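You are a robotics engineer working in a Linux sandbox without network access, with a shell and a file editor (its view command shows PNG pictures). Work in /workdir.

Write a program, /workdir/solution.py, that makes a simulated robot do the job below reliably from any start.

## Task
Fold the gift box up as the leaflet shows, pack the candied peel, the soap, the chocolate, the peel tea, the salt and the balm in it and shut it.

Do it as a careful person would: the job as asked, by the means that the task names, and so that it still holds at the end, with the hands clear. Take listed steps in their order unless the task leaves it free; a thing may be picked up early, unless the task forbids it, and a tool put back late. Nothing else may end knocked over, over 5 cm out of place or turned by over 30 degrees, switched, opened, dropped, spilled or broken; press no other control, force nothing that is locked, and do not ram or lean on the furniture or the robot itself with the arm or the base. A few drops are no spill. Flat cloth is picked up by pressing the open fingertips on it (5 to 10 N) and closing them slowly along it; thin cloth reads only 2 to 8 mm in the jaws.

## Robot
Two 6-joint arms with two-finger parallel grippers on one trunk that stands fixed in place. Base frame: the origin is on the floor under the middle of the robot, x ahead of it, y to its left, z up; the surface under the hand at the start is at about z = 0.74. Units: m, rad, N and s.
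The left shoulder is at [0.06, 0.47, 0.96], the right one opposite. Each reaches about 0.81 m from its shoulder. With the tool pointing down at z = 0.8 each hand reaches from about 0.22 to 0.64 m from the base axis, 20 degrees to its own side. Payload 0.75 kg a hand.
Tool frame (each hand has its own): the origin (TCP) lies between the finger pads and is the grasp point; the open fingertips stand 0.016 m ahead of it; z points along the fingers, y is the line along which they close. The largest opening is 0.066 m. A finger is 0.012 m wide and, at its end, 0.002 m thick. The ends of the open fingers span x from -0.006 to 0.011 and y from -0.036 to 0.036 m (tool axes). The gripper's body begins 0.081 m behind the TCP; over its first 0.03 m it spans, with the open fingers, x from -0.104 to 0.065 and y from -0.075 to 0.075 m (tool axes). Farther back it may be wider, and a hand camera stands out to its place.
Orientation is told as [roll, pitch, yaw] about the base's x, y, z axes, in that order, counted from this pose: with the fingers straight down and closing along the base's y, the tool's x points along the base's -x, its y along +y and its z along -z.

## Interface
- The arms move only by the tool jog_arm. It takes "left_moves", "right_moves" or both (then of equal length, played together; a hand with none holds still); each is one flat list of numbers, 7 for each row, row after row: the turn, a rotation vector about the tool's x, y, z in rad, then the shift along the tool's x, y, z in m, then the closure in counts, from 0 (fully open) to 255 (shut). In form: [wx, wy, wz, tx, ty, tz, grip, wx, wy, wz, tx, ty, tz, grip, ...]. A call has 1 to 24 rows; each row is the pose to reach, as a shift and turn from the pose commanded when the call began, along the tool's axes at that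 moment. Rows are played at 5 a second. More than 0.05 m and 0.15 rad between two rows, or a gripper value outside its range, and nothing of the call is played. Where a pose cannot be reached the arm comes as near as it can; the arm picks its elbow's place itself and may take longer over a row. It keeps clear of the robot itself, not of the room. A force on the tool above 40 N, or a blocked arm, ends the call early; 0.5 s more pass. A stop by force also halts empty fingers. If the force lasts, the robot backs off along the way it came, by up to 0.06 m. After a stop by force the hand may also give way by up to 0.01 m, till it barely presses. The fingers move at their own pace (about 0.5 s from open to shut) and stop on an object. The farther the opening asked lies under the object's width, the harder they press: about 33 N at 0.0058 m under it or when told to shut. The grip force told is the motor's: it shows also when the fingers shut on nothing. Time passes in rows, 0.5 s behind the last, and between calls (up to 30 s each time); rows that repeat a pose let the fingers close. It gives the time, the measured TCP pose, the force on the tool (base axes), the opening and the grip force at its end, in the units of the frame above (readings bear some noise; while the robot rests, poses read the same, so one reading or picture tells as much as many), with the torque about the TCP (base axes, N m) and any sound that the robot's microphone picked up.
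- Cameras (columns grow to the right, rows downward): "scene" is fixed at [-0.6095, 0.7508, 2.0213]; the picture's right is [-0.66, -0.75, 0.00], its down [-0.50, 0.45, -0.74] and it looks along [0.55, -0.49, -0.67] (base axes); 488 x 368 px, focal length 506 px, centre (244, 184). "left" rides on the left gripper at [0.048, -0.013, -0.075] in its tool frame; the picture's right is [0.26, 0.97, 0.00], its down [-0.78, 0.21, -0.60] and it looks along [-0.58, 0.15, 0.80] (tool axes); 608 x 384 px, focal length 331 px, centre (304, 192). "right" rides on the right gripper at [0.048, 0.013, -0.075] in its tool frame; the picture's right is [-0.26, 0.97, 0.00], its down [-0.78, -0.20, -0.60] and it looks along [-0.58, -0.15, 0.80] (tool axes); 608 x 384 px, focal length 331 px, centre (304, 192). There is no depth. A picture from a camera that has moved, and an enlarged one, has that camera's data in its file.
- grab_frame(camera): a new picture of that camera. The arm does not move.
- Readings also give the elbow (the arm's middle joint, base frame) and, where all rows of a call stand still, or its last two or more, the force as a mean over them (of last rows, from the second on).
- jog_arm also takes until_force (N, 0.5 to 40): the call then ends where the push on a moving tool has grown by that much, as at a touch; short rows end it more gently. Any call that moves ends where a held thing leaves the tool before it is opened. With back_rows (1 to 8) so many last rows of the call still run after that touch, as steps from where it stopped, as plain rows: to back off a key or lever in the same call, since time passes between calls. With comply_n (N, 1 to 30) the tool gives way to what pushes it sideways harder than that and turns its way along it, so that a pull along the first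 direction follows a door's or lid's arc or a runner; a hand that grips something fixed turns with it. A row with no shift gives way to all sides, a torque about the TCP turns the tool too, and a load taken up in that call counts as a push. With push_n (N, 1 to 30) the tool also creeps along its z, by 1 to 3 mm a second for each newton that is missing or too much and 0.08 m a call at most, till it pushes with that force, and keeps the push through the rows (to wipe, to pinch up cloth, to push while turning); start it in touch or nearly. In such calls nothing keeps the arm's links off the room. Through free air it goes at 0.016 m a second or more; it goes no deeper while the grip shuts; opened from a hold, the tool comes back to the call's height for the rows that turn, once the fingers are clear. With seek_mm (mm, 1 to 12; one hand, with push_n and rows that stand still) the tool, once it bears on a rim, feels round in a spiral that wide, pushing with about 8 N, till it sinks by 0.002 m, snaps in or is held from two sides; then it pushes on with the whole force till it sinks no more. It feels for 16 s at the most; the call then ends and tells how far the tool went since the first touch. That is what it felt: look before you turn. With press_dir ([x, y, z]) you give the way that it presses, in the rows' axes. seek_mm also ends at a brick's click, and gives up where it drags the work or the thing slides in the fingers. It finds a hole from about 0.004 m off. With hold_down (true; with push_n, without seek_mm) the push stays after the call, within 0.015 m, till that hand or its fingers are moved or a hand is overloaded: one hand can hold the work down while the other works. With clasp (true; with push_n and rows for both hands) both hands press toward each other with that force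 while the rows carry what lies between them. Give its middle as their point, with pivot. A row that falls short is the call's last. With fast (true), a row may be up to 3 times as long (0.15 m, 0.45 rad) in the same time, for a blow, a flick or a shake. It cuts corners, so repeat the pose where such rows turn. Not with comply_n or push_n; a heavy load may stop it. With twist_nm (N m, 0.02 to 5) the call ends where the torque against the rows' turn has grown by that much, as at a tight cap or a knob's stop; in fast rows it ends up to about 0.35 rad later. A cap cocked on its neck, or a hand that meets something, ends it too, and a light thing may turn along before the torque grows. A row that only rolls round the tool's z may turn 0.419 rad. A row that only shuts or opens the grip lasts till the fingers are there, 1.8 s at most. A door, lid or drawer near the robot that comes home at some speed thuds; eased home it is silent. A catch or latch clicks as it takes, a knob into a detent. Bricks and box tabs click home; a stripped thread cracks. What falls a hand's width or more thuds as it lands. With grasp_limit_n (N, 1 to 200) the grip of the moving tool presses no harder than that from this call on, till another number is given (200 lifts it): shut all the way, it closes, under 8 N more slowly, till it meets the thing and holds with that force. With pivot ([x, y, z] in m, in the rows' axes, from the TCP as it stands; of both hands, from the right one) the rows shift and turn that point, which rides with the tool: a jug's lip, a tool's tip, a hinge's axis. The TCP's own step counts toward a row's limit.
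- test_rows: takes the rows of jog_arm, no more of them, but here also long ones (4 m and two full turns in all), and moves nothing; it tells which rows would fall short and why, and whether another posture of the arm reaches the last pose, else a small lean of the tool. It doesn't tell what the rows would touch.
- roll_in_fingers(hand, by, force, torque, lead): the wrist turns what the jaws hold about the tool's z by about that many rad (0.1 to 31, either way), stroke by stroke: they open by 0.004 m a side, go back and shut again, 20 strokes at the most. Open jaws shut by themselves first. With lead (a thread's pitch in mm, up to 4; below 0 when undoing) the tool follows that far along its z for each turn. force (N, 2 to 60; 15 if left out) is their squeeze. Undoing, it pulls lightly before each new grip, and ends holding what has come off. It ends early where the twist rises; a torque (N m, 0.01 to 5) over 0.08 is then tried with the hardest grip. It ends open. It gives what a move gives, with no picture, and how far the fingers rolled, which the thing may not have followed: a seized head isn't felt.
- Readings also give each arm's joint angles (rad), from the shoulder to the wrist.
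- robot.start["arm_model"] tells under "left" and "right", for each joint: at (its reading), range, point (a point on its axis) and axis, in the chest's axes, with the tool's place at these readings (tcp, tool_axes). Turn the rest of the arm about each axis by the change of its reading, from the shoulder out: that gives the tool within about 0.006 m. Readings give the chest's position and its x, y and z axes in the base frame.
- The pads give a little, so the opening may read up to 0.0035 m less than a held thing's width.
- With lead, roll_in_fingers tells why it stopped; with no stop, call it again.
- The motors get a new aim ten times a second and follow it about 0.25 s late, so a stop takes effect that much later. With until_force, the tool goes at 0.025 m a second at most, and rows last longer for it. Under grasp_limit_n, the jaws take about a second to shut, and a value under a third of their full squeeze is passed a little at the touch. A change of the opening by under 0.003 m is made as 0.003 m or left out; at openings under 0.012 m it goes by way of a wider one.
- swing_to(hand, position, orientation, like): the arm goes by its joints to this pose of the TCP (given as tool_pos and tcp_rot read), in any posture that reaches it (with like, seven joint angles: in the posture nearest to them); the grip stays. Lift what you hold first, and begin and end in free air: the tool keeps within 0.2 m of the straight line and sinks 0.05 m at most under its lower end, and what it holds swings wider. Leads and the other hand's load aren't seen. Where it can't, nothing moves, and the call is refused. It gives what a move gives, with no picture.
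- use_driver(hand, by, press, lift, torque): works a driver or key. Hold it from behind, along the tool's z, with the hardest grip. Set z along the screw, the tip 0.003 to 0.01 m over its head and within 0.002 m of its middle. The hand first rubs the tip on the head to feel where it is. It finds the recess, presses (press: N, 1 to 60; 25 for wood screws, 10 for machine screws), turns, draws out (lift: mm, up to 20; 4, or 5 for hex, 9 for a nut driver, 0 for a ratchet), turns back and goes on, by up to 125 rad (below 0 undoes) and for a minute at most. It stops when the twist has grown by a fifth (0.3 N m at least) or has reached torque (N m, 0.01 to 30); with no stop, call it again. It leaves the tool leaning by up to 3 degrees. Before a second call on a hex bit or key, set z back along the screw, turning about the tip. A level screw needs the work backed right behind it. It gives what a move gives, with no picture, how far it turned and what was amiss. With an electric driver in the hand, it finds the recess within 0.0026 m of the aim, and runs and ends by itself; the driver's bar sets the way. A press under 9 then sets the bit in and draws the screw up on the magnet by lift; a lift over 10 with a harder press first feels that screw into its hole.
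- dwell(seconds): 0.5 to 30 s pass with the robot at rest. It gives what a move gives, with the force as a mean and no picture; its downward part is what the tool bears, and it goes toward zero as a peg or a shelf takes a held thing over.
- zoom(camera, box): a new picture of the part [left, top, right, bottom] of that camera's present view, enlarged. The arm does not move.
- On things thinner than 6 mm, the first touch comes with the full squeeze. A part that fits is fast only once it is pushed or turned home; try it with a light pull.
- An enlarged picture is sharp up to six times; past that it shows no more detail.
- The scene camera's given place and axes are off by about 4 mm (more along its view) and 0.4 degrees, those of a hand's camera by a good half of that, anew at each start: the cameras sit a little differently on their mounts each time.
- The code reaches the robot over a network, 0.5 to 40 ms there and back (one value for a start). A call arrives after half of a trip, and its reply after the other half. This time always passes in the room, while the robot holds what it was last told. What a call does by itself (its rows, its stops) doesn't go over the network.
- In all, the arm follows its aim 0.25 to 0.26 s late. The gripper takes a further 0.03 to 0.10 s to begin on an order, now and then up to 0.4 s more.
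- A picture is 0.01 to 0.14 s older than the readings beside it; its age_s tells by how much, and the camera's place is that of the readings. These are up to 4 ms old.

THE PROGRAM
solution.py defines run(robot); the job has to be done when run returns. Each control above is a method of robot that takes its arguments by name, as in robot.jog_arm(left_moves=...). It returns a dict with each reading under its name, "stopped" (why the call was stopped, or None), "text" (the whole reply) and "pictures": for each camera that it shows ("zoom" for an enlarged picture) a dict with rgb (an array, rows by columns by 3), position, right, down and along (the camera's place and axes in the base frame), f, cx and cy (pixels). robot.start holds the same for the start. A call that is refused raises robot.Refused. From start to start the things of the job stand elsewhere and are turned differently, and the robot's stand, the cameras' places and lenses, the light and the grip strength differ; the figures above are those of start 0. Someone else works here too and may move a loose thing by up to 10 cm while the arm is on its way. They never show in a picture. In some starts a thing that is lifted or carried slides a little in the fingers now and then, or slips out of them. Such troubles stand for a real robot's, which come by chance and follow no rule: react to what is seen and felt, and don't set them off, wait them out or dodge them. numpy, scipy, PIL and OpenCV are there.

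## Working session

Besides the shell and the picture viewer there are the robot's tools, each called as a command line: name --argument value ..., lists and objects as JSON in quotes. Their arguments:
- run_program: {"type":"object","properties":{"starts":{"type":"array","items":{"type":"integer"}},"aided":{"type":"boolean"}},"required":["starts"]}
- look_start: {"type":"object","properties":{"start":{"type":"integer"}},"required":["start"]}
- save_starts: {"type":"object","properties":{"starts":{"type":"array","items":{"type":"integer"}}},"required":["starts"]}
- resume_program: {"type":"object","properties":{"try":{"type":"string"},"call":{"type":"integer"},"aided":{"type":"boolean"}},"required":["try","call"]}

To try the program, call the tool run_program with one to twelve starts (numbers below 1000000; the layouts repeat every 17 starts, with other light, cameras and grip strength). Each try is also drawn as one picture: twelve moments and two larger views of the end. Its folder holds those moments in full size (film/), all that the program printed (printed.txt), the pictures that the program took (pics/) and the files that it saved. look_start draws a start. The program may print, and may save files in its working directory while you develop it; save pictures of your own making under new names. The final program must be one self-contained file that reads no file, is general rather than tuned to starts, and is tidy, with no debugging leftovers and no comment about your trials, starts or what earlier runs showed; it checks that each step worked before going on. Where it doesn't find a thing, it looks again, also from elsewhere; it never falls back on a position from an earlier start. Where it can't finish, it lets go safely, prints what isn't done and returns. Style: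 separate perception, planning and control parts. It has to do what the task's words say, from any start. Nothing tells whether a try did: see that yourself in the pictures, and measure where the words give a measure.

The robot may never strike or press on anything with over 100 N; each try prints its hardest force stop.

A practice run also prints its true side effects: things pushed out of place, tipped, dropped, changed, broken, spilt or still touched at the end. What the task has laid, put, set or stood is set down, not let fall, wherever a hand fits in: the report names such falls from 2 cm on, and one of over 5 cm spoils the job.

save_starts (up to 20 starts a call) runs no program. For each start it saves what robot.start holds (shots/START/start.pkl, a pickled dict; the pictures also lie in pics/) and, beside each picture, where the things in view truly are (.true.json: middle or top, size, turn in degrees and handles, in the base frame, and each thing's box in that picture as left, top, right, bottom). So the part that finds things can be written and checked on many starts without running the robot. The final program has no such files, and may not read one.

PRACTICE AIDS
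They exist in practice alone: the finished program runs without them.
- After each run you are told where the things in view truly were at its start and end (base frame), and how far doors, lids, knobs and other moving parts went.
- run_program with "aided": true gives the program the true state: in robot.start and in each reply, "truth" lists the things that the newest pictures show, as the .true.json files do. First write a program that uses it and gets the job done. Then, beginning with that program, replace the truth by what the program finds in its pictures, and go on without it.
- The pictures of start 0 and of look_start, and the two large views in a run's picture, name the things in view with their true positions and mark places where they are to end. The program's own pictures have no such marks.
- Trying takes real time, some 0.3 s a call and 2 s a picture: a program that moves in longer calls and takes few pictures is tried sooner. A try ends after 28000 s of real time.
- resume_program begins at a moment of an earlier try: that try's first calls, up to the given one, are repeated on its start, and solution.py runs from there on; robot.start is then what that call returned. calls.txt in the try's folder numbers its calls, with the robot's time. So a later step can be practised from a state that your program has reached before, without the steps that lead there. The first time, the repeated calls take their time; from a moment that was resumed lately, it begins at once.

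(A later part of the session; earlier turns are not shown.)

View /workdir/m.png

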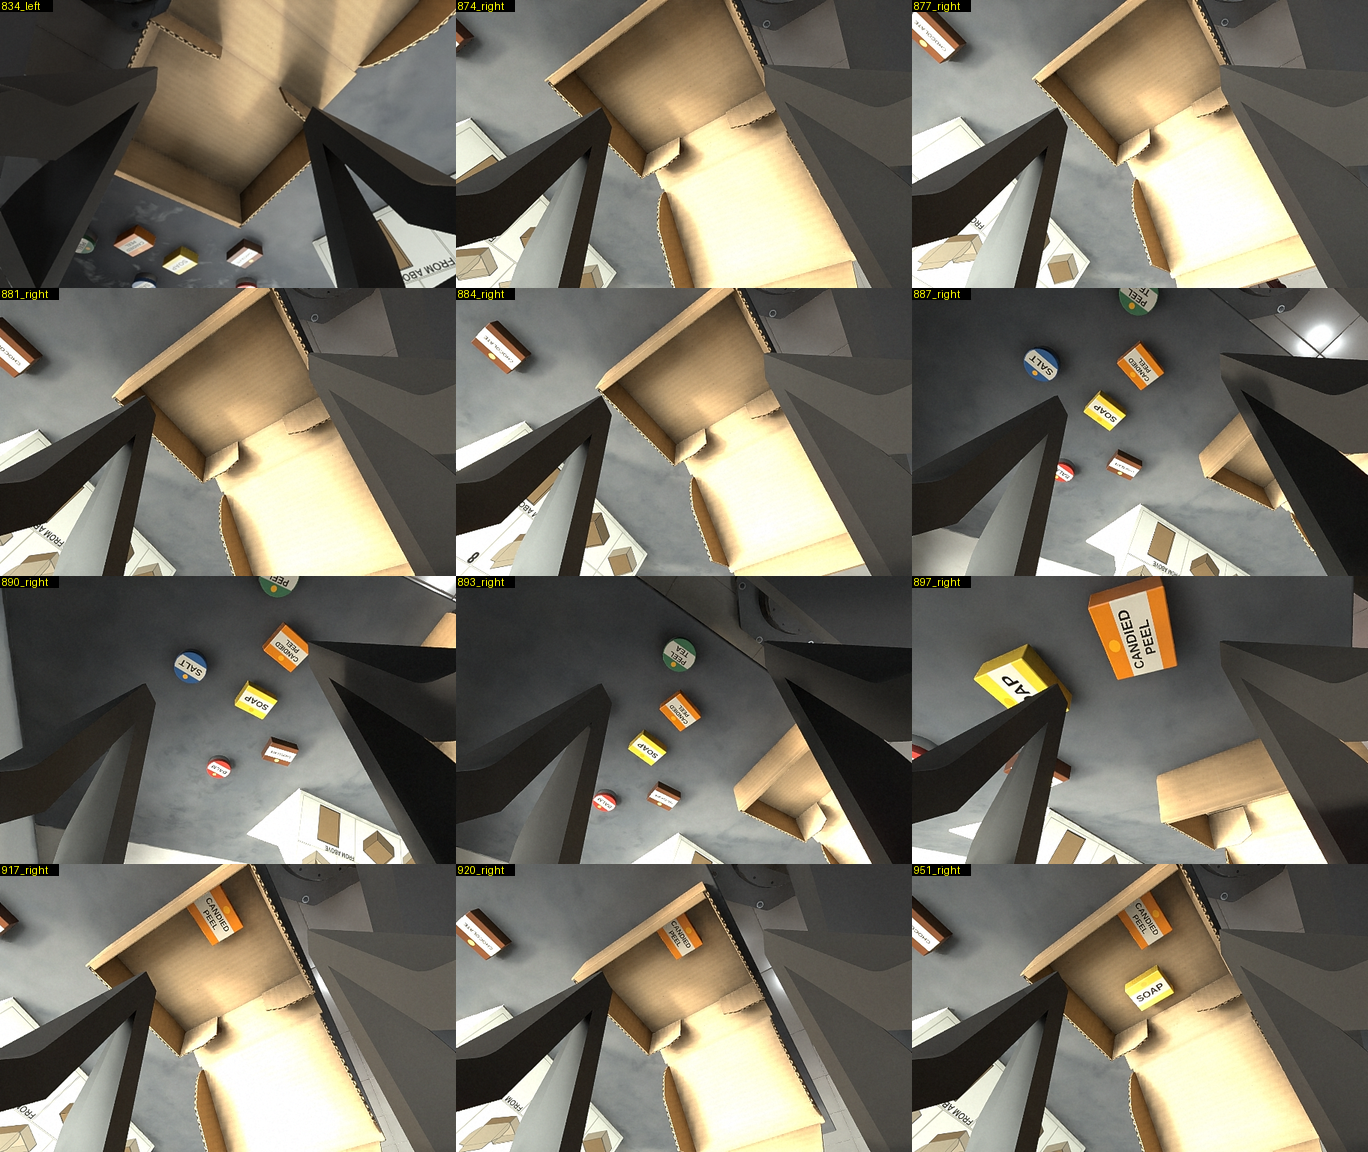

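```bash
cd /workdir && cat src/d_planning.py
```

```text
# ======================================================================
# Planning: the moves that the job is made of
# ======================================================================

CLEAR, SIDE_ROOM = 0.12, 0.585
LOOKOUTS = {
    "left": [(-0.15, 0.3, 2.1, 0.85, 1.5, -0.1), (0.35, 0.2, 2.0, 0.15, 0.35, -1.65), (0.2, -0.1, 2.6, 1.3, 0.5, -2.1),
             (0.45, 0.65, 1.3, 0.0, 1.35, -2.15), (1.4, 0.55, 1.5, -1.25, 1.0, -2.35),
             (1.55, 0.1, 2.3, -1.65, 1.05, -1.85), (1.2, 0.6, 1.15, -0.1, 1.7, 0.65)],
    "right": [(0.6, 0.2, 2.1, -0.25, 0.4, -0.5), (1.4, 0.45, 1.6, -1.1, 0.75, -2.6), (0.6, 0.9, 0.85, 0.4, 1.6, -1.05),
              (0.1, 0.45, 2.0, 0.95, 1.3, -1.3), (1.4, 0.5, 1.4, -0.55, 1.6, 0.8), (0.3, 0.75, 1.4, 1.1, 1.15, 2.55),
              (0.15, -0.3, 2.6, 1.6, 0.8, 1.5)]}
PARKED = {hand: hand_pose(vec(0.33, -0.36 * MIRROR[hand], 0.97), -UP, vec(0, 1, 0)) for hand in HANDS}


# Where along its crease a flat panel is taken, how deep it is, how far it is to stay folded, how far it may be bent,
# how the hand sways along the crease, how hard it pins the card, and where the camera then looks.
Flat = namedtuple("Flat", "at depth enough most sway force look")
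FLATS = {"left side": Flat(0.04, 0.0547, 70, 139, 0, 15, (-0.1, 0.0)),
         "right side": Flat(0.06, 0.0547, 70, 139, -0.15, 17, (0.1, 0.0)),
         "inner wall": Flat(0, 0.0524, 52, 112, 0, 21, (0, -0.13)),
         "left lid wing": Flat(0.016, 0.047, 82, 170, 0, 14, (-0.1, 0.17)),
         "right lid wing": Flat(0.016, 0.047, 82, 170, 0.2, 17, (0.1, 0.17)),
         "lid flap": Flat(0, 0.0462, 45, 95, 0, 16, (0, 0.32))}


def outward(hand, point):
    """The level direction from that hand's shoulder to a point."""
    return unit((point - SHOULDER[hand]) * [1, 1, 0])


def past_leaflet(points):
    """How far the points reach into the room ahead that is left to the leaflet."""
    points = points[points[:, 1] < 0.23]
    return np.max(points[:, 0] - 0.595 - 0.3 * (points[:, 2] - TABLE), initial=-1.0)


def within_room(T, ahead=0.015):
    """Whether a hand in that pose keeps off a wall beside the table and no more than `ahead` in the leaflet's room."""
    corners = apply(T, np.vstack(hand_hulls(OPEN)))
    return abs(corners[:, 1]).max() < SIDE_ROOM and past_leaflet(corners) < ahead


def tries(count, trouble):
    """Counts the attempts at a step, and fails when they are used up."""
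    yield from range(count)
    raise Failed(trouble)


class Moves:
    """What the hands can do with the box, and what is known of it."""

    def __init__(self, body):
        self.body, self.arms = body, body.arms
        self.box = Box(FOLDING_PLACE)
        self.firm = ()

    def note(self, text):
        pass

    # ---- getting about ----

    def move(self, hand, steps, speed=0.15):
        if not self.body.move(speed=speed, **{hand: steps}):
            raise Failed(f"the {hand} hand met something")

    def rise(self, hand, height=CLEAR):
        """Lets go of any push and takes the hand straight up."""
        arm = self.arms[hand]
        here = arm.tool if arm.push.any() else arm.goal
        if here[2, 3] < TABLE + height - 0.005:
            self.move(hand, [Step(here, push=0), shifted(here, UP * (TABLE + height - here[2, 3]))])

    def go_over(self, hand, T, width, height=CLEAR):
        """Takes the hand up and across, till it stands over the pose T with that opening."""
        arm = self.arms[hand]
        self.rise(hand, height)
        for _ in range(3):
            if arm.adrift:
                self.body.swing(hand, arm.aim)
            if self.body.travel(hand, arm.joints(shifted(T, UP * max(TABLE + height - T[2, 3], 0))), width):
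                if width is not None and abs(arm.width - width) > 0.002:
                    self.body.wait(2.0)
                return
            self.body.move(**{hand: [shifted(arm.goal, 0.04 * UP)]})
        raise Failed(f"the {hand} hand met something on its way")

    def park(self, hand):
        for _ in tries(3, f"the {hand} hand could not be drawn clear"):
            with self.attempt():
                return self.go_over(hand, PARKED[hand], None)

    def make_good(self, hand, T, local=TIP, ways=(1, 1, 1), within=0.0012):
        """Moves on by what a point of the hand still lacks of its place in the pose T."""
        arm = self.arms[hand]
        for _ in range(4):
            lack = (apply(T, local) - apply(arm.tool, local)) * ways
            if np.linalg.norm(lack) < within:
                break
            self.move(hand, [shifted(arm.goal, 0.8 * lack * min(1, 0.01 / np.linalg.norm(lack)))], 0.03)

    def stand_off(self):
        """Both hands let go of what they hold or touch, and draw back."""
        for hand, arm in sorted(self.arms.items(), key=lambda item: -item[1].push[2]):
            if arm.tool[2, 3] < TABLE + CLEAR + 0.03:
                self.body.relax(hand, min(arm.width + 0.015, OPEN) if arm.width > 0.0015 else 0.0)
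                with suppress(Failed):
                    self.move(hand, [shifted(arm.goal, 0.01 * UP - 0.03 * arm.goal[:3, 2])], 0.06)
                with suppress(Failed):
                    self.rise(hand)

    @contextmanager
    def attempt(self):
        """Frees the hands where what is tried within goes wrong, so that it can be looked at and tried again."""
        try:
            yield
        except Failed as why:
            self.note(f"MISSED {why}")
            self.stand_off()

    # ---- looking ----

    def look_round(self, hand):
        """Views of the table in very different postures of that arm; they also tell its camera's colour cast."""
        arm, views = self.arms[hand], []
        for joints in LOOKOUTS[hand]:
            self.body.travel(hand, vec(*joints), OPEN)
            views.append(self.body.look(hand))
        self.park(hand)
        arm.cast = colour_cast(views)
        for view in views:
            view.balance(arm.cast)
        return views

    def get_bearings(self):
        """Finds the flat blank, and by it how both arms truly stand."""
        for hand in HANDS:
            self.body.swing(hand, self.arms[hand].joints(PARKED[hand]))
        for _ in tries(4, "the flat box was not found"):
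            found = calibrate_on_blank([view for hand in HANDS for view in self.look_round(hand)])
            if found:
                errors, self.box = found
                for hand in HANDS:
                    self.arms[hand].errors = errors[hand]
                return

    def view_of(self, hand, point, distance, way=None, slope=66):
        """Looks at a point, as nearly along the level direction `way` and from that slope as the arm allows."""
        arm = self.arms[hand]
        ways = [unit(outward(hand, point) - vec(0, swerve * MIRROR[hand], 0)) for swerve in (0, 0.5, 1)]
        ways = ways if way is None else [unit(way), *ways]
        stances = list(product(ways, [*range(slope, 20, -4), *range(slope, 100, 4)]))

        def tool(way, slope):
            right, along = np.cross(UP, way), leaning(way, 100 - slope)
            place = point - distance * leaning(way, 90 - slope)
            return pose(np.column_stack([right, np.cross(along, right), along]), place) @ inverse(arm.told_mount)

        for _ in tries(3, f"the {hand} hand could not get a view of its work"):
            with self.attempt():
                self.go_over(hand, arm.easiest(filter(within_room, (tool(*stance) for stance in stances))), OPEN)
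                return self.body.look(hand)

    def survey(self, hand, x, y, names=(), distance=0.28, guesses=(), **how):
        """Looks at that part of the box, if need be from farther off, and brings what is known of it up to date."""
        for k in tries(3, "the box was lost from sight"):
            view = self.view_of(hand, self.box.point(x + 0.02 * k, y), distance + 0.04 * k, **how)
            box, agreement = likeliest_box(view, guesses or [self.box], names, self.firm)
            self.note_fit(view, box, agreement)
            if agreement.share > (0.75, 0.65, 0.5)[k]:
                self.box = box
                return view

    # ---- holding and shifting the box ----

    def press(self, hand, x, y, force, lean):
        """Presses the shut fingers on a panel that lies flat, and learns by the touch how high they truly are."""
        arm = self.arms[hand]
        T = finger_pose(self.box.point(x, y, CARD / 2), leaning(vec(0, MIRROR[hand], 0), lean), vec(0, 1, 0))
        self.go_over(hand, T, 0)
        self.move(hand, [shifted(T, 0.012 * UP)])
        self.move(hand, [T, Step(push=-force / 2 * UP), Step(push=-force * UP)], 0.03)
        lift = arm.lift + TABLE + CARD - arm.lowest()
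        if abs(lift) > 0.0045:
            raise Failed(f"the {hand} fingers did not come down on the card")
        arm.lift = lift

    def slide(self, place):
        """The left hand presses on the box's floor and slides the box to that place, where it goes on holding it."""
        arm = self.arms["left"]
        self.press("left", 0, 0.04, 15, 35)
        shift = vec(*(place[:2] - self.box.place[:2]), 0)
        end = apply(arm.tool, TIP) + shift
        self.move("left", [shifted(arm.goal, shift)], 0.06)
        self.box = self.box.moved(shift)
        for _ in range(5):
            lack = (end - apply(arm.tool, TIP)) * [1, 1, 0]
            if np.linalg.norm(lack) < 0.002:
                break
            self.move("left", [shifted(arm.goal, lack)], 0.04)
        self.move("left", [arm.tool], 0.04)

    def take(self, hand, name, point, along, states, force=15, depth=0.035, width=0.03):
        """Grips a standing panel so that the hand can follow it through those states of the box."""
        arm = self.arms[hand]
        grips = [Grip(name, point, along, side) for side in (1, -1)]
        grips = [grip for grip in grips if all(arm.at_ease(grip.on(box)) for box in states)]
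        if not grips:
            raise Failed(f"the {hand} hand cannot reach the {name}")
        grip = min(grips, key=lambda grip: max(abs(arm.joints(grip.on(box))[5]) for box in states))
        T = pose(grip.on(states[0])[:3, :3], grip.on(self.box)[:3, 3])
        above = shifted(T, -depth * T[:3, 2])
        self.go_over(hand, above, width)
        self.move(hand, [above])
        self.make_good(hand, above, within=0.002)
        self.body.limit_grip(hand, force)
        self.move(hand, [shifted(arm.goal, depth * T[:3, 2])], 0.06)
        self.make_good(hand, T)
        self.move(hand, [Step(width=0)] * 6)
        self.note("  gripped")
        self.check_grip(hand, name)
        return grip

    def check_grip(self, hand, name):
        if not 0.0008 < self.arms[hand].width < 0.008:
            raise Failed(f"the {name} is not in the fingers")

    def let_go(self, hand, width=0.026, depth=0.04):
        arm = self.arms[hand]
        self.move(hand, [Step(arm.tool, push=0)] + [Step(width=width)] * 2, 0.05)
        self.move(hand, [shifted(arm.goal, -depth * arm.goal[:3, 2])], 0.08)

    def carry(self, place):
        """The left hand takes the box to that place by its near side."""
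        arm, start = self.arms["left"], self.box.place
        way = [Box(start + t * (place - start), self.box.angles) for t in np.linspace(0, 1, 5)]
        self.take("left", "left side", (-0.129, 0.04, 0), (1, 0), way)
        held = inverse(self.box.frame) @ arm.tool
        self.move("left", [shifted(box.frame @ held, 0.004 * UP) for box in way] + [way[-1].frame @ held], 0.07)
        self.box = way[-1]
        self.make_good("left", self.box.frame @ held, within=0.002)
        self.let_go("left")

    def bring_to(self, place, within=0.012, askew=4):
        """Sees to it that the box is at that place and, once it has a side to be taken by, square to the robot."""
        for _ in tries(5, "the box could not be put in place"):
            flat = self.box.fold("left side") < 60
            if apart(self.box.place, place) < within and (flat or abs(self.box.place[2] - place[2]) < rad(askew)):
                return
            self.park("right")
            with self.attempt():
                (self.slide if flat else self.carry)(place)
            self.survey("left", 0, 0.04)

    # ---- folding a panel that lies flat, with one hand ----

    def land(self, hand, T, width, force, aside=0.0):
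        """Comes down from above, by `aside` beside the pose T, then goes to that pose and presses there."""
        hover, high = shifted(T, 0.006 * UP), shifted(T, 0.06 * UP + aside)
        self.go_over(hand, high, width)
        self.move(hand, [high])
        self.make_good(hand, high, within=0.002)
        self.move(hand, [shifted(hover, aside), hover], 0.08)
        self.make_good(hand, hover)
        self.move(hand, [shifted(self.arms[hand].goal, -0.006 * UP), Step(push=-force / 2 * UP),
                         Step(push=-force * UP)], 0.03)

    def skim(self, hand, local, end):
        """Slides a fingertip over the table to that place, and eases it up wherever it sticks."""
        arm = self.arms[hand]
        for _ in range(9):
            lack = (end - apply(arm.tool, local)) * [1, 1, 0]
            if np.linalg.norm(lack) < 0.0015:
                break
            stuck = apart(arm.goal[:3, 3], arm.tool[:3, 3]) > 0.005
            self.move(hand, [shifted(arm.goal, 0.0012 * UP if stuck else 0.9 * lack)], 0.02)
        self.note(f"  skimmed {_} lack {np.linalg.norm(lack) * 1000:.1f} low {(arm.lowest() - TABLE) * 1000:.1f}")

    def stroke(self, name, force):
        """One left finger pins the card behind a crease, while the other takes the panel's edge up."""
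        at, depth, _, most, sway, _, _ = FLATS[name]
        hand, arm, crease, sway = "left", self.arms["left"], Crease(self.box, name, at), self.box.way(0, sway)
        side = 1 if np.cross(crease.up, crease.out) @ outward(hand, crease.hinge) < 0 else -1
        reach, height = depth * np.cos(rad(crease.fold)), depth * np.sin(rad(max(crease.fold, 0)))
        flat = crease.fold < 9

        def rolled(point, finger, degrees, gap):
            return finger_pose(point, unit(sway - crease.way(degrees + 90)), side * crease.way(degrees), finger, gap)

        self.body.limit_grip(hand, 12 if flat else 8)
        if flat:
            width = min(depth + (0.004 if name == "inner wall" else 0.014), OPEN)
            foot = crease.hinge + (depth + 0.006) * crease.out - CARD / 2 * UP
            self.land(hand, rolled(foot, side, -6, width), width, 3)
            self.skim(hand, pad_end(side, width), foot - 0.007 * crease.out)
            foot = apply(arm.tool, pad_end(side, width)) * [1, 1, 0] + TABLE * UP
            self.move(hand, [Step(rolled(foot, side, -5, width), push=-(force + 3) * UP)], 0.02)
            level = arm.lowest(side)
            for degrees in np.arange(-3.3, 1.5, 0.35):
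                self.move(hand, [rolled(foot, side, degrees, width)], 0.02)
                if arm.lowest(side) > max(level + 0.0003, arm.lowest(-side) - 0.0033):
                    break
            self.note(f"  level {degrees:.1f} rise {(arm.lowest(side) - level) * 1000:.2f}")
            start, back, height = degrees - 0.4, arm.width - depth, 0.0
        else:
            start, back = -1.0, min(OPEN - 0.005 - reach + FLARE * height, 0.032)
            T = rolled(crease.hinge - back * crease.out + CARD / 2 * UP, -side, start, OPEN)
            self.land(hand, T, OPEN, force, 0.006 * crease.out)
        pin = apply(arm.tool, pad_end(-side, arm.width)) * [1, 1, 0] + (TABLE + CARD) * UP
        back = back if flat else (crease.hinge - pin) @ crease.out

        def lead(degrees):
            """By how much the panel is ahead of the hand's roll while its edge sticks to the finger."""
            return np.arcsin(min((height + back * np.sin(rad(degrees))) / depth, 0.93))

        def carried(degrees):
            gap = depth * np.cos(lead(degrees)) + back * np.cos(rad(degrees)) - FLARE * height
            return Step(rolled(pin, -side, degrees, gap), gap - (0.010 if flat else 0.007))

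        roll = next((a for a in range(42, 15, -1)
                     if a + np.degrees(lead(a)) <= most and arm.reaches(rolled(pin, -side, a, 0), 0.05)), 15)
        self.move(hand, [carried(start)] * 5, 0.02)
        self.note("  touch")
        if flat:
            self.move(hand, [carried(a) for a in np.r_[np.arange(start, 4, 0.5), np.linspace(4, 16, 9)]], 0.035)
            self.body.wait(4.0)
            self.note("  paused")
        rolls = np.linspace(16, roll, 17) if flat else np.r_[np.arange(start, 4), np.linspace(4, roll, 17)]
        self.move(hand, [carried(a) for a in rolls], 0.035)
        fold = roll + np.degrees(lead(roll))
        if lead(roll) > rad(58) and most > 120:
            self.note("  rolled")
            lean = rad(roll) + FLARE
            fold = min(np.degrees(lean + np.arccos(-np.cos(lean) * back / depth)), most)
            gap = (back * np.sin(rad(fold)) + CARD) / np.sin(rad(fold - roll))
            self.body.limit_grip(hand, 16)
            self.move(hand, [Step(rolled(pin, -side, roll, gap), max(gap - 0.006, 0), -(force + 2) * UP)], 0.008)
        self.body.wait(6.0)
        self.note(f"  held {fold:.0f} back {back * 1000:.1f} grip {arm.grip * 1000:.1f}")
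        self.move(hand, [Step(rolled(pin, -side, roll, OPEN), OPEN, -10 * UP)], 0.02)
        self.move(hand, [Step(arm.tool, push=0), shifted(rolled(pin, -side, roll, OPEN), 0.005 * UP),
                         shifted(rolled(pin + 0.004 * crease.out, -side, 15, OPEN), 0.012 * UP)], 0.06)
        self.box = self.box.folded({name: rad(min(rest_after(fold), 90))})

    def check_fold(self, name, before):
        """Looks at a stroked panel from where its edge tells its fold best, and trusts no more than the stroke gave."""
        (x, y), most = FLATS[name].look, self.box.angles[name] + rad(15)
        self.survey("left", x * np.interp(before, (5, 40), (1.5, 0.6)), y, [name], way=self.box.way(0, -1))
        self.box = self.box.folded({name: min(self.box.angles[name], most)})

    def fold_flat_panel(self, name, place):
        """Strokes a panel up until it stays folded far enough: more firmly after a slip, less so after a stop."""
        plan, extra = FLATS[name], 0
        for _ in tries(18, f"the {name} would not fold"):
            before, change = self.box.fold(name), -3
            if before > plan.enough:
                return
            self.bring_to(place, 0.035, 9)
            with self.attempt():
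                self.stroke(name, plan.force + extra)
                change = 2
            self.check_fold(name, before)
            self.note(f"{name} force {plan.force + extra}")
            if change < 0 or self.box.fold(name) < before + 5:
                extra = np.clip(extra + change, -6, 6)
```

```bash
cd /workdir && cat src/b_perception.py
```

```text
# ======================================================================
# Perception
# ======================================================================

CARD_TINT = 0.38
CAMERA_SLACK = [0.002] * 3 + [0.0006] * 3


def camera_pose(picture):
    u, _, v = np.linalg.svd(np.column_stack([picture["right"], picture["down"], picture["along"]]))
    return pose(u @ v, picture["position"])


def sample(image, uv):
    grid = uv.reshape(-1, 1, 2) if uv.ndim == 2 else uv
    grid = grid.astype(np.float32)
    return cv2.remap(image, grid[..., 0], grid[..., 1], cv2.INTER_LINEAR).reshape(uv.shape[:-1] + image.shape[2:])


def in_front(points, near=0.01):
    """The part of a polygon (camera frame) that lies before the camera."""
    kept = []
    for a, b in zip(points, np.roll(points, -1, 0)):
        if a[2] >= near:
            kept.append(a)
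        if (a[2] >= near) != (b[2] >= near):
            kept.append(a + (b - a) * (near - a[2]) / (b[2] - a[2]))
    return np.array(kept)


class View:
    """A picture from a hand's camera, with the arm's state at that time."""

    def __init__(self, picture, hand, told_mount, width, errors, cast=0.0):
        self.rgb, self.f = picture["rgb"], picture["f"]
        self.centre = vec(picture["cx"] - 0.5, picture["cy"] - 0.5)
        self.shape = self.rgb.shape[:2]
        self.hand, self.told_mount, self.width = hand, told_mount, width
        self.read = camera_pose(picture) @ inverse(told_mount)
        self.q = joints_for(hand, self.read)
        self.camera = self.camera_by(errors)
        self.balance(cast)
        self.hidden = np.zeros(self.shape, np.float32)
        for hull in finger_hulls(width):
            self.hide(apply(inverse(errors.mount(told_mount)), hull), 8 if errors.values.any() else 20)

    def balance(self, cast):
        """Works out by how much red outweighs blue, as a difference and as a ratio, without the camera's cast."""
        soft = cv2.GaussianBlur(self.rgb.astype(np.float32), (0, 0), 0.7)
        red, blue = soft[..., 0], soft[..., 2] * np.float32(np.exp(cast))
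        tint = np.log((red + 12) / (blue + 12))
        unbleached = np.minimum(tint * np.clip(1 + (red - 228) / 17, 1, 2), CARD_TINT)
        self.cast, self.warmth, self.tint = cast, red - blue, np.maximum(tint, unbleached)

    @cached_property
    def evidence(self):
        """+1 where card is seen, -1 where something else is, 0 where the robot hides it."""
        return (np.where(self.tint > 0.6 * CARD_TINT, 1, -1) * (1 - self.hidden)).astype(np.float32)

    def camera_by(self, errors):
        return errors.tool(self.q, self.read) @ errors.mount(self.told_mount)

    def pixels(self, Q):
        """Pixels of points given in the camera's frame."""
        return self.centre + self.f * Q[..., :2] / np.maximum(Q[..., 2:], 1e-3)

    def project(self, P):
        return self.pixels(apply(inverse(self.camera), P))

    def shows(self, point, radius):
        """Whether a level disc round that point is in full view."""
        disc = point + radius * np.array([(np.cos(a), np.sin(a), 0) for a in np.arange(12) * np.pi / 6] + [(0, 0, 0)])
        return bool(np.all(sample(1 - self.hidden, self.project(disc)) > 0.99))

    def hide(self, Q, margin, near=0.006):
        """Marks what the convex body with the corners Q (camera frame) covers."""
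        front, back = Q[Q[:, 2] >= near], Q[Q[:, 2] < near]
        if len(front) == 0:
            return
        if len(back):
            t = (near - front[:, None, 2]) / (back[None, :, 2] - front[:, None, 2])
            front = np.vstack([front, (front[:, None] + t[..., None] * (back[None] - front[:, None])).reshape(-1, 3)])
        hull = cv2.convexHull(np.clip(self.pixels(front), -2e4, 2e4).astype(np.int32))
        cv2.fillConvexPoly(self.hidden, hull, 1.0)
        cv2.polylines(self.hidden, [hull], True, 1.0, 2 * margin)

    def card_edges(self, uv, outward, reach, hidden=None):
        """How far along `outward` the card ends, near each pixel uv, and where such an end was found."""
        k = 3
        steps = np.arange(-reach - k, reach + k + 1.0)
        line = uv[:, None] + steps[None, :, None] * outward[:, None]
        warmth, tint = sample(self.warmth, line), sample(self.tint, line)
        lost = sample(1 - (self.hidden if hidden is None else hidden), line) < 0.99

        def at(offset):
            return slice(k + offset, len(steps) - k + offset)

        drop = warmth[:, at(-1)] - warmth[:, at(1)] + 0.5 * (warmth[:, at(-2)] - warmth[:, at(2)])
        fits = ((tint[:, at(-3)] > 0.55 * CARD_TINT) & (tint[:, at(-3)] - tint[:, at(3)] > 0.15)
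                & ~lost[:, at(-3)] & ~lost[:, at(3)])
        score = np.where(fits, drop, 0) * np.exp(-0.5 * (steps[at(0)] / (0.9 * reach)) ** 2)
        i, j = np.arange(len(uv)), np.clip(score.argmax(1), 1, score.shape[1] - 2)
        a, b, c = drop[i, j - 1], drop[i, j], drop[i, j + 1]
        offset = steps[at(0)][j] + np.clip(0.5 * (a - c) / np.minimum(a - 2 * b + c, -1e-3), -1, 1)
        visible = ~lost[:, len(steps) // 2]
        return offset, (score[i, j] > 8) & visible, visible


def colour_cast(views):
    """A camera's colour cast, from views of the table with the card on it."""
    spots = np.array([(x, y, TABLE) for x in np.arange(0.28, 0.58, 0.005) for y in np.arange(-0.3, 0.5, 0.005)])
    tints = []
    for view in views:
        uv = view.project(spots)
        tints += list(sample(view.tint, uv)[sample(1 - view.hidden, uv) > 0.99] + view.cast)
    tints = np.array(tints)
    return np.median(tints[tints >= np.percentile(tints, (10, 90)).mean()]) - CARD_TINT


def _rim_points(step=0.004):
    rows = []
    for index, name in enumerate(NAMES):
        for a, b in zip(OUTLINES[name], np.roll(OUTLINES[name], -1, 0)):
            n = int(np.linalg.norm(b - a) / step)
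            rows += [[index, *(a + (k + 0.5) / n * (b - a)), *unit(b - a)] for k in range(n)]
    rows = np.array(rows)
    return rows[:, 0].astype(int), rows[:, 1:4], rows[:, 4:]


def _carried_by(name):
    return [] if name is None else [name] + _carried_by(PANELS[name][0])


RIM_PANEL, RIM_POINT, RIM_WAY = _rim_points()
MOVES = np.array([[crease in _carried_by(name) for crease in NAMES] for name in NAMES])


def box_mask(view, box, camera=None):
    to_camera = inverse(view.camera if camera is None else camera)
    mask = np.zeros(view.shape, np.uint8)
    for name, frame in box.frames().items():
        Q = in_front(apply(to_camera @ frame, OUTLINES[name]))
        if len(Q) > 2:
            cv2.fillPoly(mask, [np.round(np.clip(view.pixels(Q), -3e4, 3e4) * 16).astype(np.int32)], 1, 8, 4)
    return mask.astype(np.float32)


def cover(view, box, camera=None):
    """How many pixels of card the box covers, less those of other things."""
    return (box_mask(view, box, camera) * view.evidence).sum()


def silhouette(view, box, camera):
    """Points on the box's outline as seen: their panels, places (camera frame) and outward ways (picture)."""
    frames = box.frames()
    T = np.array([inverse(camera) @ frames[name] for name in NAMES])[RIM_PANEL]
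    Q = np.einsum("nij,nj->ni", T[:, :3, :3], RIM_POINT) + T[:, :3, 3]
    uv = view.pixels(Q)
    along = view.pixels(Q + 1e-3 * np.einsum("nij,nj->ni", T[:, :3, :3], RIM_WAY)) - uv
    outward = along[:, ::-1] * [1, -1] / (np.linalg.norm(along, axis=1, keepdims=True) + 1e-9)
    mask = box_mask(view, box, camera)
    step = sample(mask, uv - 3 * outward) - sample(mask, uv + 3 * outward)
    outward *= np.sign(step)[:, None]
    keep = ((abs(step) > 0.8) & (Q[:, 2] > 0.03) & (sample(mask, uv + 6 * outward) < 0.2)
            & np.all((uv > 5) & (uv < vec(*view.shape[::-1]) - 6), axis=1))
    face = T[:, :3, 2]
    Q = Q + face * np.sign(((view.pixels(Q + 1e-3 * face) - uv) * outward).sum(1))[:, None] * CARD / 2
    return RIM_PANEL[keep], Q[keep], outward[keep]


def pixel_rates(view, Q, outward):
    """Pixels moved outward for each metre that the points Q move (camera frame)."""
    return np.column_stack([outward, -(outward * Q[:, :2]).sum(1) / Q[:, 2]]) * view.f / Q[:, 2:]


def robust_step(J, offsets, prior, pull, reach):
    """Least squares that lets go of strays; gives the step, its information and the residuals."""
    x = np.zeros(J.shape[1])
    for scale in (1.0, 0.5, 0.25, 0.25, 0.25, 0.25):
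        weight = 1 / (1 + ((offsets - J @ x) / (scale * reach)) ** 2) / (reach / 3) ** 2
        information = (J * weight[:, None]).T @ J
        x = np.linalg.solve(information + prior, (J * weight[:, None]).T @ offsets + prior @ pull)
    return x, information, offsets - J @ x


def fit_camera(view, box, camera, reaches=(40, 40, 30, 20, 14, 10, 6, 4, 3, 3)):
    """The camera's pose by the box's outline, its information, and the share of the outline that agrees."""
    prior = np.diag([1 / 0.02 ** 2] * 3 + [1 / 0.004 ** 2] * 3)
    for reach in reaches:
        _, Q, outward = silhouette(view, box, camera)
        if len(Q) < 20:
            return None
        offsets, found, visible = view.card_edges(view.pixels(Q), outward, reach)
        if found.sum() < 20:
            return None
        rates = pixel_rates(view, Q[found], outward[found])
        J = -np.hstack([np.cross(Q[found], rates), rates])
        x, information, rest = robust_step(J, offsets[found], prior, np.zeros(6), reach)
        camera = camera @ twist(x)
    return camera, information, (abs(rest) < 1).sum() / max(visible.sum(), 60)


class Agreement(namedtuple("Agreement", "shown found")):
    """How many points of the box's outline should be seen, and how many were."""

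    @property
    def share(self):
        return self.found / max(self.shown, 40)


def fit_box(view, box, doubt, slack, reaches=(30, 20, 14, 10, 6, 4, 3, 3)):
    """The box as the view shows it, and how well its outline agrees.

    `doubt` tells for some creases by how many degrees they may be off; `slack` does so for the place, in m.
    """
    spread = np.r_[slack, slack, slack * 6, [rad(doubt.get(name, 0.5)) for name in NAMES[1:]], CAMERA_SLACK]
    first = np.r_[box.place, list(box.angles.values()), np.zeros(6)]
    x = first.copy()
    for reach in reaches:
        camera = view.camera @ twist(x[-6:])
        panel, Q, outward = silhouette(view, box, camera)
        if len(Q) < 20:
            return box, Agreement(0, 0)
        offsets, found, visible = view.card_edges(view.pixels(Q), outward, reach)
        if found.sum() < 20:
            return box, Agreement(0, 0)
        panel, Q = panel[found], Q[found]
        rates = pixel_rates(view, Q, outward[found])
        P, ways = apply(camera, Q), rates @ camera[:3, :3].T
        by_yaw = (np.cross(UP, P - box.point(0, 0)) * ways).sum(1)
        creases = [Crease(box, name) for name in NAMES[1:]]
        by_folds = np.transpose([(np.cross(crease.axis, P - crease.hinge) * ways).sum(1) for crease in creases])
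        J = np.column_stack([ways[:, :2], by_yaw, by_folds * MOVES[panel, 1:], -np.cross(Q, rates), -rates])
        step, _, rest = robust_step(J, offsets[found], np.diag(4 / spread ** 2), first - x, reach)
        x += step
        box = Box(x[:3], dict(zip(NAMES[1:], x[3:-6])))
    return box, Agreement(visible.sum(), (abs(rest) < 1.5).sum())


def search_box(view, box, count=5):
    """Likely places of the box, anywhere near: its shadow from the camera is matched with the card seen."""
    cell, low, half, found = 0.005, vec(-0.2, -0.6), 76, []
    grid = low + cell * np.stack(np.mgrid[:250, :260], -1)
    Q = apply(inverse(view.camera), np.concatenate([grid, np.full(grid.shape[:2] + (1,), TABLE)], -1))
    evidence = sample(view.evidence, view.pixels(Q)) * (Q[..., 2] > 0.02)
    eye = view.camera[:3, 3]
    for yaw in np.arange(-np.pi, np.pi, rad(5)):
        shape = np.zeros((2 * half + 1,) * 2, np.float32)
        for name, frame in Box([*box.place[:2], yaw], box.angles).frames().items():
            P = apply(frame, OUTLINES[name])
            P = eye + (P - eye) * (eye[2] - TABLE) / np.maximum(eye[2] - P[:, 2:], 0.03)
            corners = (P[:, :2] - box.place[:2])[:, ::-1] / cell + half
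            cv2.fillPoly(shape, [np.round(corners * 16).astype(np.int32)], 1.0, 8, 4)
        score = cv2.matchTemplate(evidence, shape, cv2.TM_CCORR)
        at = np.unravel_index(score.argmax(), score.shape)
        found.append((score.max(), Box([*(low + cell * (np.array(at) + half)), yaw], box.angles)))
    return [box for _, box in sorted(found, key=lambda item: -item[0])[:count]]


def search_fold(view, box, name, degrees):
    """The box with that crease at one of these angles, if it then covers the card seen clearly better."""
    best = max((box.folded({name: rad(a)}) for a in degrees), key=lambda guess: cover(view, guess))
    return best if cover(view, best) > cover(view, box) + 50 else box


def follow_box(view, box, names, firm):
    """The box as it is now, given how it was thought to be, the creases last worked on and those that cannot move."""
    doubt = {crease: 4 for crease, angle in box.angles.items() if abs(angle) > rad(8)} | dict.fromkeys(firm, 0.01)

    def fitted(box, slack):
        if not names:
            return fit_box(view, box, doubt, slack)
        box = fit_box(view, box, doubt | dict.fromkeys(names, 15), slack, (30, 20, 12, 6))[0]
        guesses = [box]
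        for name in names:
            guesses.append(search_fold(view, guesses[-1], name, range(-45 if "ear" in name else 0, 125, 3)))
        fits = [fit_box(view, guess, doubt | dict.fromkeys(names, 10), 0.004, (12, 8, 6, 4, 3, 3))
                for guess in (guesses[0], guesses[-1])]
        return max(fits, key=lambda fit: fit[1].found - 0.5 * fit[1].shown)

    fits = [fitted(box, 0.01)]
    if fits[0][1].share < 0.85:
        fits += [fitted(guess, 0.015) for guess in search_box(view, box)]
    return max(fits, key=lambda fit: fit[1].share)


def likeliest_box(view, guesses, names, firm):
    """The fit, of those from several guesses at the box's folds, that covers the card seen best."""
    return max((follow_box(view, guess, names, firm) for guess in guesses), key=lambda fit: cover(view, fit[0]))


def white_patches(whiteness):
    """Outlines of the patches that are whiter than what lies round them, with coarse or only fine print filled in."""
    soft = cv2.GaussianBlur(whiteness, (0, 0), 0.7)
    for size in (7, 3):
        white = cv2.morphologyEx(soft, cv2.MORPH_CLOSE, cv2.getStructuringElement(cv2.MORPH_ELLIPSE, (size, size)))
        brightest = cv2.dilate(white, np.ones((21, 21), np.uint8))
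        for share in (0.6, 0.7, 0.8, 0.9):
            yield from cv2.findContours(np.uint8(white > share * brightest), cv2.RETR_LIST, cv2.CHAIN_APPROX_NONE)[0]


def find_gifts(view, middle, half, names=GIFTS, outside=None):
    """Those of the named gifts that lie within `half` of a point, at its height and outside that box, by name."""
    cell, top = 0.001, middle[2] + GIFT_HEIGHT
    steps = np.arange(-half - 0.04, half + 0.04, cell)
    points = np.stack(np.broadcast_arrays(middle[0] + steps[None], middle[1] + steps[:, None], top), -1)
    uv = view.project(points)
    rgb, seen = sample(view.rgb.astype(np.float32), uv), sample(1 - view.hidden, uv) > 0.99
    found = []
    for outline in white_patches(rgb.min(2) * seen):
        m = cv2.moments(cv2.convexHull(outline))
        if not 550 < m["m00"] < 1300:
            continue
        centre = vec(m["m10"], m["m01"]) / m["m00"]
        along = np.linalg.eigh([[m["mu20"], m["mu11"]], [m["mu11"], m["mu02"]]])[1][:, 1]
        axes = np.array([along, [-along[1], along[0]]])
        length, width = np.ptp((outline[:, 0] - centre) @ axes.T, axis=0) + 1

        def colour(xs, ys):
            return sample(rgb, centre + np.array([(x, y) for x in xs for y in ys], float) @ axes)

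        paper = np.percentile(colour(range(-18, 19, 3), range(-7, 8, 2)), 75, axis=0) + 1
        flanks = [np.median(colour((-13, -11, -9, -7, 7, 9, 11, 13), side * vec(13, 14.5, 16)), axis=0) / paper
                  for side in (1, -1)]
        hues, tints, shades = cv2.cvtColor(np.float32([flanks]), cv2.COLOR_RGB2HSV)[0].T
        whole = sample(np.float32(seen), centre + np.outer((1, -1), along) * (length / 2 + 1.5)).min() > 0.5
        foot = middle + [*(steps[0] + centre * cell), 0]
        elsewhere = foot[0] < TABLE_EDGE or (outside and outside.holds(foot))
        if tints.min() < 0.1 or not 14 < width < 26 or not whole or elsewhere:
            continue
        for name in names:
            kind = GIFTS[name]
            misfit = np.r_[np.degrees(wrap(rad(hues - kind.hue))) / (15 if kind.hue < 90 else 30),
                           (shades - kind.shade) / 0.2, (length * cell + 0.0015 - kind.length) / 0.003]
            found.append((misfit @ misfit, Gift(name, foot, vec(*along, 0))))
    gifts = {}
    for misfit, gift in sorted(found, key=lambda item: item[0]):
        if misfit < 9 and gift.name not in gifts and all(apart(gift.foot, g.foot) > 0.02 for g in gifts.values()):
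            gifts[gift.name] = gift
    return gifts


def finger_edges():
    """Points and ways along the fingers' outline as their own camera sees it, and a point within."""
    y, rows = OPEN / 2, []
    lines = (((0.0008, y, 0.016), (0.0074, y, 0.016), 8),
             ((-0.0014, y + 0.0002, 0.014), (-0.0149, y + 0.0038, -0.024), 16),
             ((0.0095, y + 0.0041, 0.013), (0.0152, y + 0.015, -0.014), 16))
    for side in (vec(1, 1, 1), vec(1, -1, 1)):
        for a, b, n in lines:
            a, b = side * a, side * b
            rows += [[a + t * (b - a), unit(b - a), side * (0.002, y + 0.004, -0.002)] for t in np.linspace(0, 1, n)]
    return np.moveaxis(np.array(rows), 1, 0)


def find_fingertips(views):
    """The camera's mount as told, the middle between the open fingertips as that camera sees it, and how surely."""
    to_camera = inverse(views[0].told_mount)
    points, ways, within = finger_edges()
    shift, nothing = np.zeros(3), np.zeros(views[0].shape, np.float32)
    for reach in (30, 30, 18, 10, 5, 3, 3):
        Q = apply(to_camera, points) + shift
        uv = views[0].pixels(Q)
        along = views[0].pixels(Q + 1e-3 * ways @ to_camera[:3, :3].T) - uv
        inward = along[:, ::-1] * [1, -1] / np.linalg.norm(along, axis=1, keepdims=True)
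        inward *= np.sign(((views[0].pixels(apply(to_camera, within) + shift) - uv) * inward).sum(1))[:, None]
        seen = [view.card_edges(uv, inward, reach, nothing) for view in views]
        J = np.vstack([pixel_rates(views[0], Q, inward)[found] for _, found, _ in seen])
        offsets = np.concatenate([offsets[found] for offsets, found, _ in seen])
        x, information, _ = robust_step(J, offsets, np.eye(3) / 0.003 ** 2, -shift, reach)
        shift += x
    return views[0].told_mount, apply(to_camera, TIP) + shift, information


def whitener(information, noise):
    """Weights for a measurement with that information and some further, independent noise."""
    n = len(information)
    covariance = np.linalg.inv(information + 1e-3 * np.eye(n)) + np.diag(np.square(noise))
    return np.linalg.cholesky(np.linalg.inv(covariance)).T


def calibrate(sightings, fingertips):
    """The errors of both arms and the blank's place that best explain all sightings, and each one's misfit.

    A sighting is (view, camera pose in the blank's frame, its information, the blank's rough place).
    """
    n = len(ArmErrors.SPREAD)
    weights = [whitener(information / 4, [0.0015] * 3 + [0.0004] * 3) for _, _, information, _ in sightings]
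    tip_weights = {hand: whitener(information / 4, [0.0002] * 3) for hand, (*_, information) in fingertips.items()}

    def unpack(x):
        return {hand: ArmErrors(hand, x[k * n:(k + 1) * n]) for k, hand in enumerate(HANDS)}, x[2 * n:]

    def misfit(x):
        errors, place = unpack(x)
        rows = [x[:2 * n] / np.tile(ArmErrors.SPREAD, 2)]
        for hand, (mount, tip, _) in fingertips.items():
            rows.append(tip_weights[hand] @ (apply(inverse(errors[hand].mount(mount)), TIP) - tip))
        for (view, camera, _, _), weight in zip(sightings, weights):
            seen = Box(place).frame @ camera
            rows.append(weight @ twist_of(inverse(seen) @ view.camera_by(errors[view.hand])))
        return np.concatenate(rows)

    x = np.r_[np.zeros(2 * n), np.median([place for *_, place in sightings], axis=0)]
    x = least_squares(misfit, x, x_scale=0.01, max_nfev=15).x
    x = least_squares(misfit, x, x_scale=0.01, loss="soft_l1", f_scale=2.0, max_nfev=15).x
    rest = np.sqrt((misfit(x)[-6 * len(sightings):].reshape(-1, 6) ** 2).mean(1))
    return (*unpack(x), rest)


def sight_blank(view, guesses):
    """The best sighting of the flat blank from those guesses at it and at the camera's pose, if one agrees."""
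    fits = [(*fit, box) for box, camera in guesses if (fit := fit_camera(view, box, camera))]
    camera, information, share, box = max(fits, key=lambda fit: fit[2], default=(None, None, 0, None))
    return (view, inverse(box.frame) @ camera, information, box.place) if share > 0.8 else None


def likely_cameras(view, box, errors, count=3):
    """The camera's poses by such errors of the arm, near the given ones, as put the box best on the card seen."""
    draws = errors.values + ArmErrors.SPREAD * np.random.default_rng(0).normal(size=(120, len(errors.values)))
    cameras = [view.camera_by(ArmErrors(view.hand, values)) for values in draws]
    return sorted(cameras, key=lambda camera: -cover(view, box, camera))[:count]


def calibrate_on_blank(views):
    """The arms' errors and the flat blank's place from views of it, or None where they don't agree."""
    fingertips = {hand: find_fingertips([view for view in views if view.hand == hand]) for hand in HANDS}
    sightings = [sight_blank(view, [(box, view.camera) for box in search_box(view, Box(FOLDING_PLACE), 4)])
                 for view in views]
    for k in range(4):
        sightings = [found for found in sightings if found]
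        if not sightings:
            return None
        errors, place, rest = calibrate(sightings, fingertips)
        while rest.max() > 2.5 and len(sightings) > 1:
            del sightings[rest.argmax()]
            errors, place, rest = calibrate(sightings, fingertips)
        box, count = Box(place), min(sum(view.hand == hand for view, *_ in sightings) for hand in HANDS)
        if k > 0 and count >= 8 - k:
            return errors, box
        sightings = [sight_blank(view, [(box, view.camera_by(errors[view.hand]))])
                     or sight_blank(view, [(box, camera) for camera in likely_cameras(view, box, errors[view.hand])])
                     for view in views]
    return None
```

```bash
cd /workdir && cat dev/rp.py && cat dev/use.sh && ls dev | tr '\n' ' ' && cat runs/118_start7003/pics/874_right.json
```

```text
"""offline replay helpers for runs of the built file"""
from dv import *
import glob
def pics(run): return sorted(glob.glob(f'/workdir/runs/{run}/pics/*.png'),key=lambda f:int(os.path.basename(f).split('_')[0]))
def setup(run):
    st=pickle.load(open('/workdir/shots/0/start.pkl','rb')); arms={h:Arm(h,st) for h in HANDS}
    fs=[x for x in pics(run) if not os.path.basename(x).startswith('000')]
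    views=[]
    for h in HANDS:
        a=arms[h]; vs=[View(load_pic(x),h,a.told_mount,OPEN,a.errors) for x in fs[:14] if h in os.path.basename(x)]
        a.cast=colour_cast(vs); [v.balance(a.cast) for v in vs]; views+=vs
    err,box=calibrate_on_blank(views)
    def view(f):
        h='left' if 'left' in os.path.basename(f) else 'right'
        return View(load_pic(f),h,arms[h].told_mount,OPEN,err[h],arms[h].cast)
    return view,fs[14:],err,box
#!/bin/bash
# use.sh "<args of stages after robot>"
cat > /workdir/solution.py <<F
import sys; sys.path.insert(0,'/workdir/dev')
from dv import *
def run(robot):
    stages(robot,$1)
F
__pycache__ an3.py an_cal.py an_cal2.py an_det.py an_ear.py an_fit.py an_g.py an_g2.py an_g3.py an_items.py an_k.py an_leaf.py an_near.py an_s.py an_s2.py an_s3.py an_s4.py an_s5.py an_sag.py an_same.py an_t.py an_tabs.py an_tip.py an_top.py an_views.py an_vp.py an_vp2.py box.py build.py cal_D.pkl dv.py e_tmp.py ed.py fake.py final_v6.py final_v7.py final_v8.py fit.py fl.sh gap.py gap2.py items.py kin.py lg.sh load.py mont.py ortho.py packonly.py rp.py scene_cam.pkl t1.py t2.py t3.py t4.py t5.py t6.py t7.py t_cal.py t_cal2.py t_drop.py unused.py use.sh x_first.py x_lid.py x_lid_062.py x_lift.py x_stroke.py x_top.py {"position": [0.286, -0.0993, 1.0437], "right": [-0.8459, 0.5334, -0.008], "down": [0.431, 0.6921, 0.5789], "along": [0.3143, 0.4862, -0.8154], "f": 331.0, "cx": 304.0, "cy": 192.0, "age_s": 0.052}
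```

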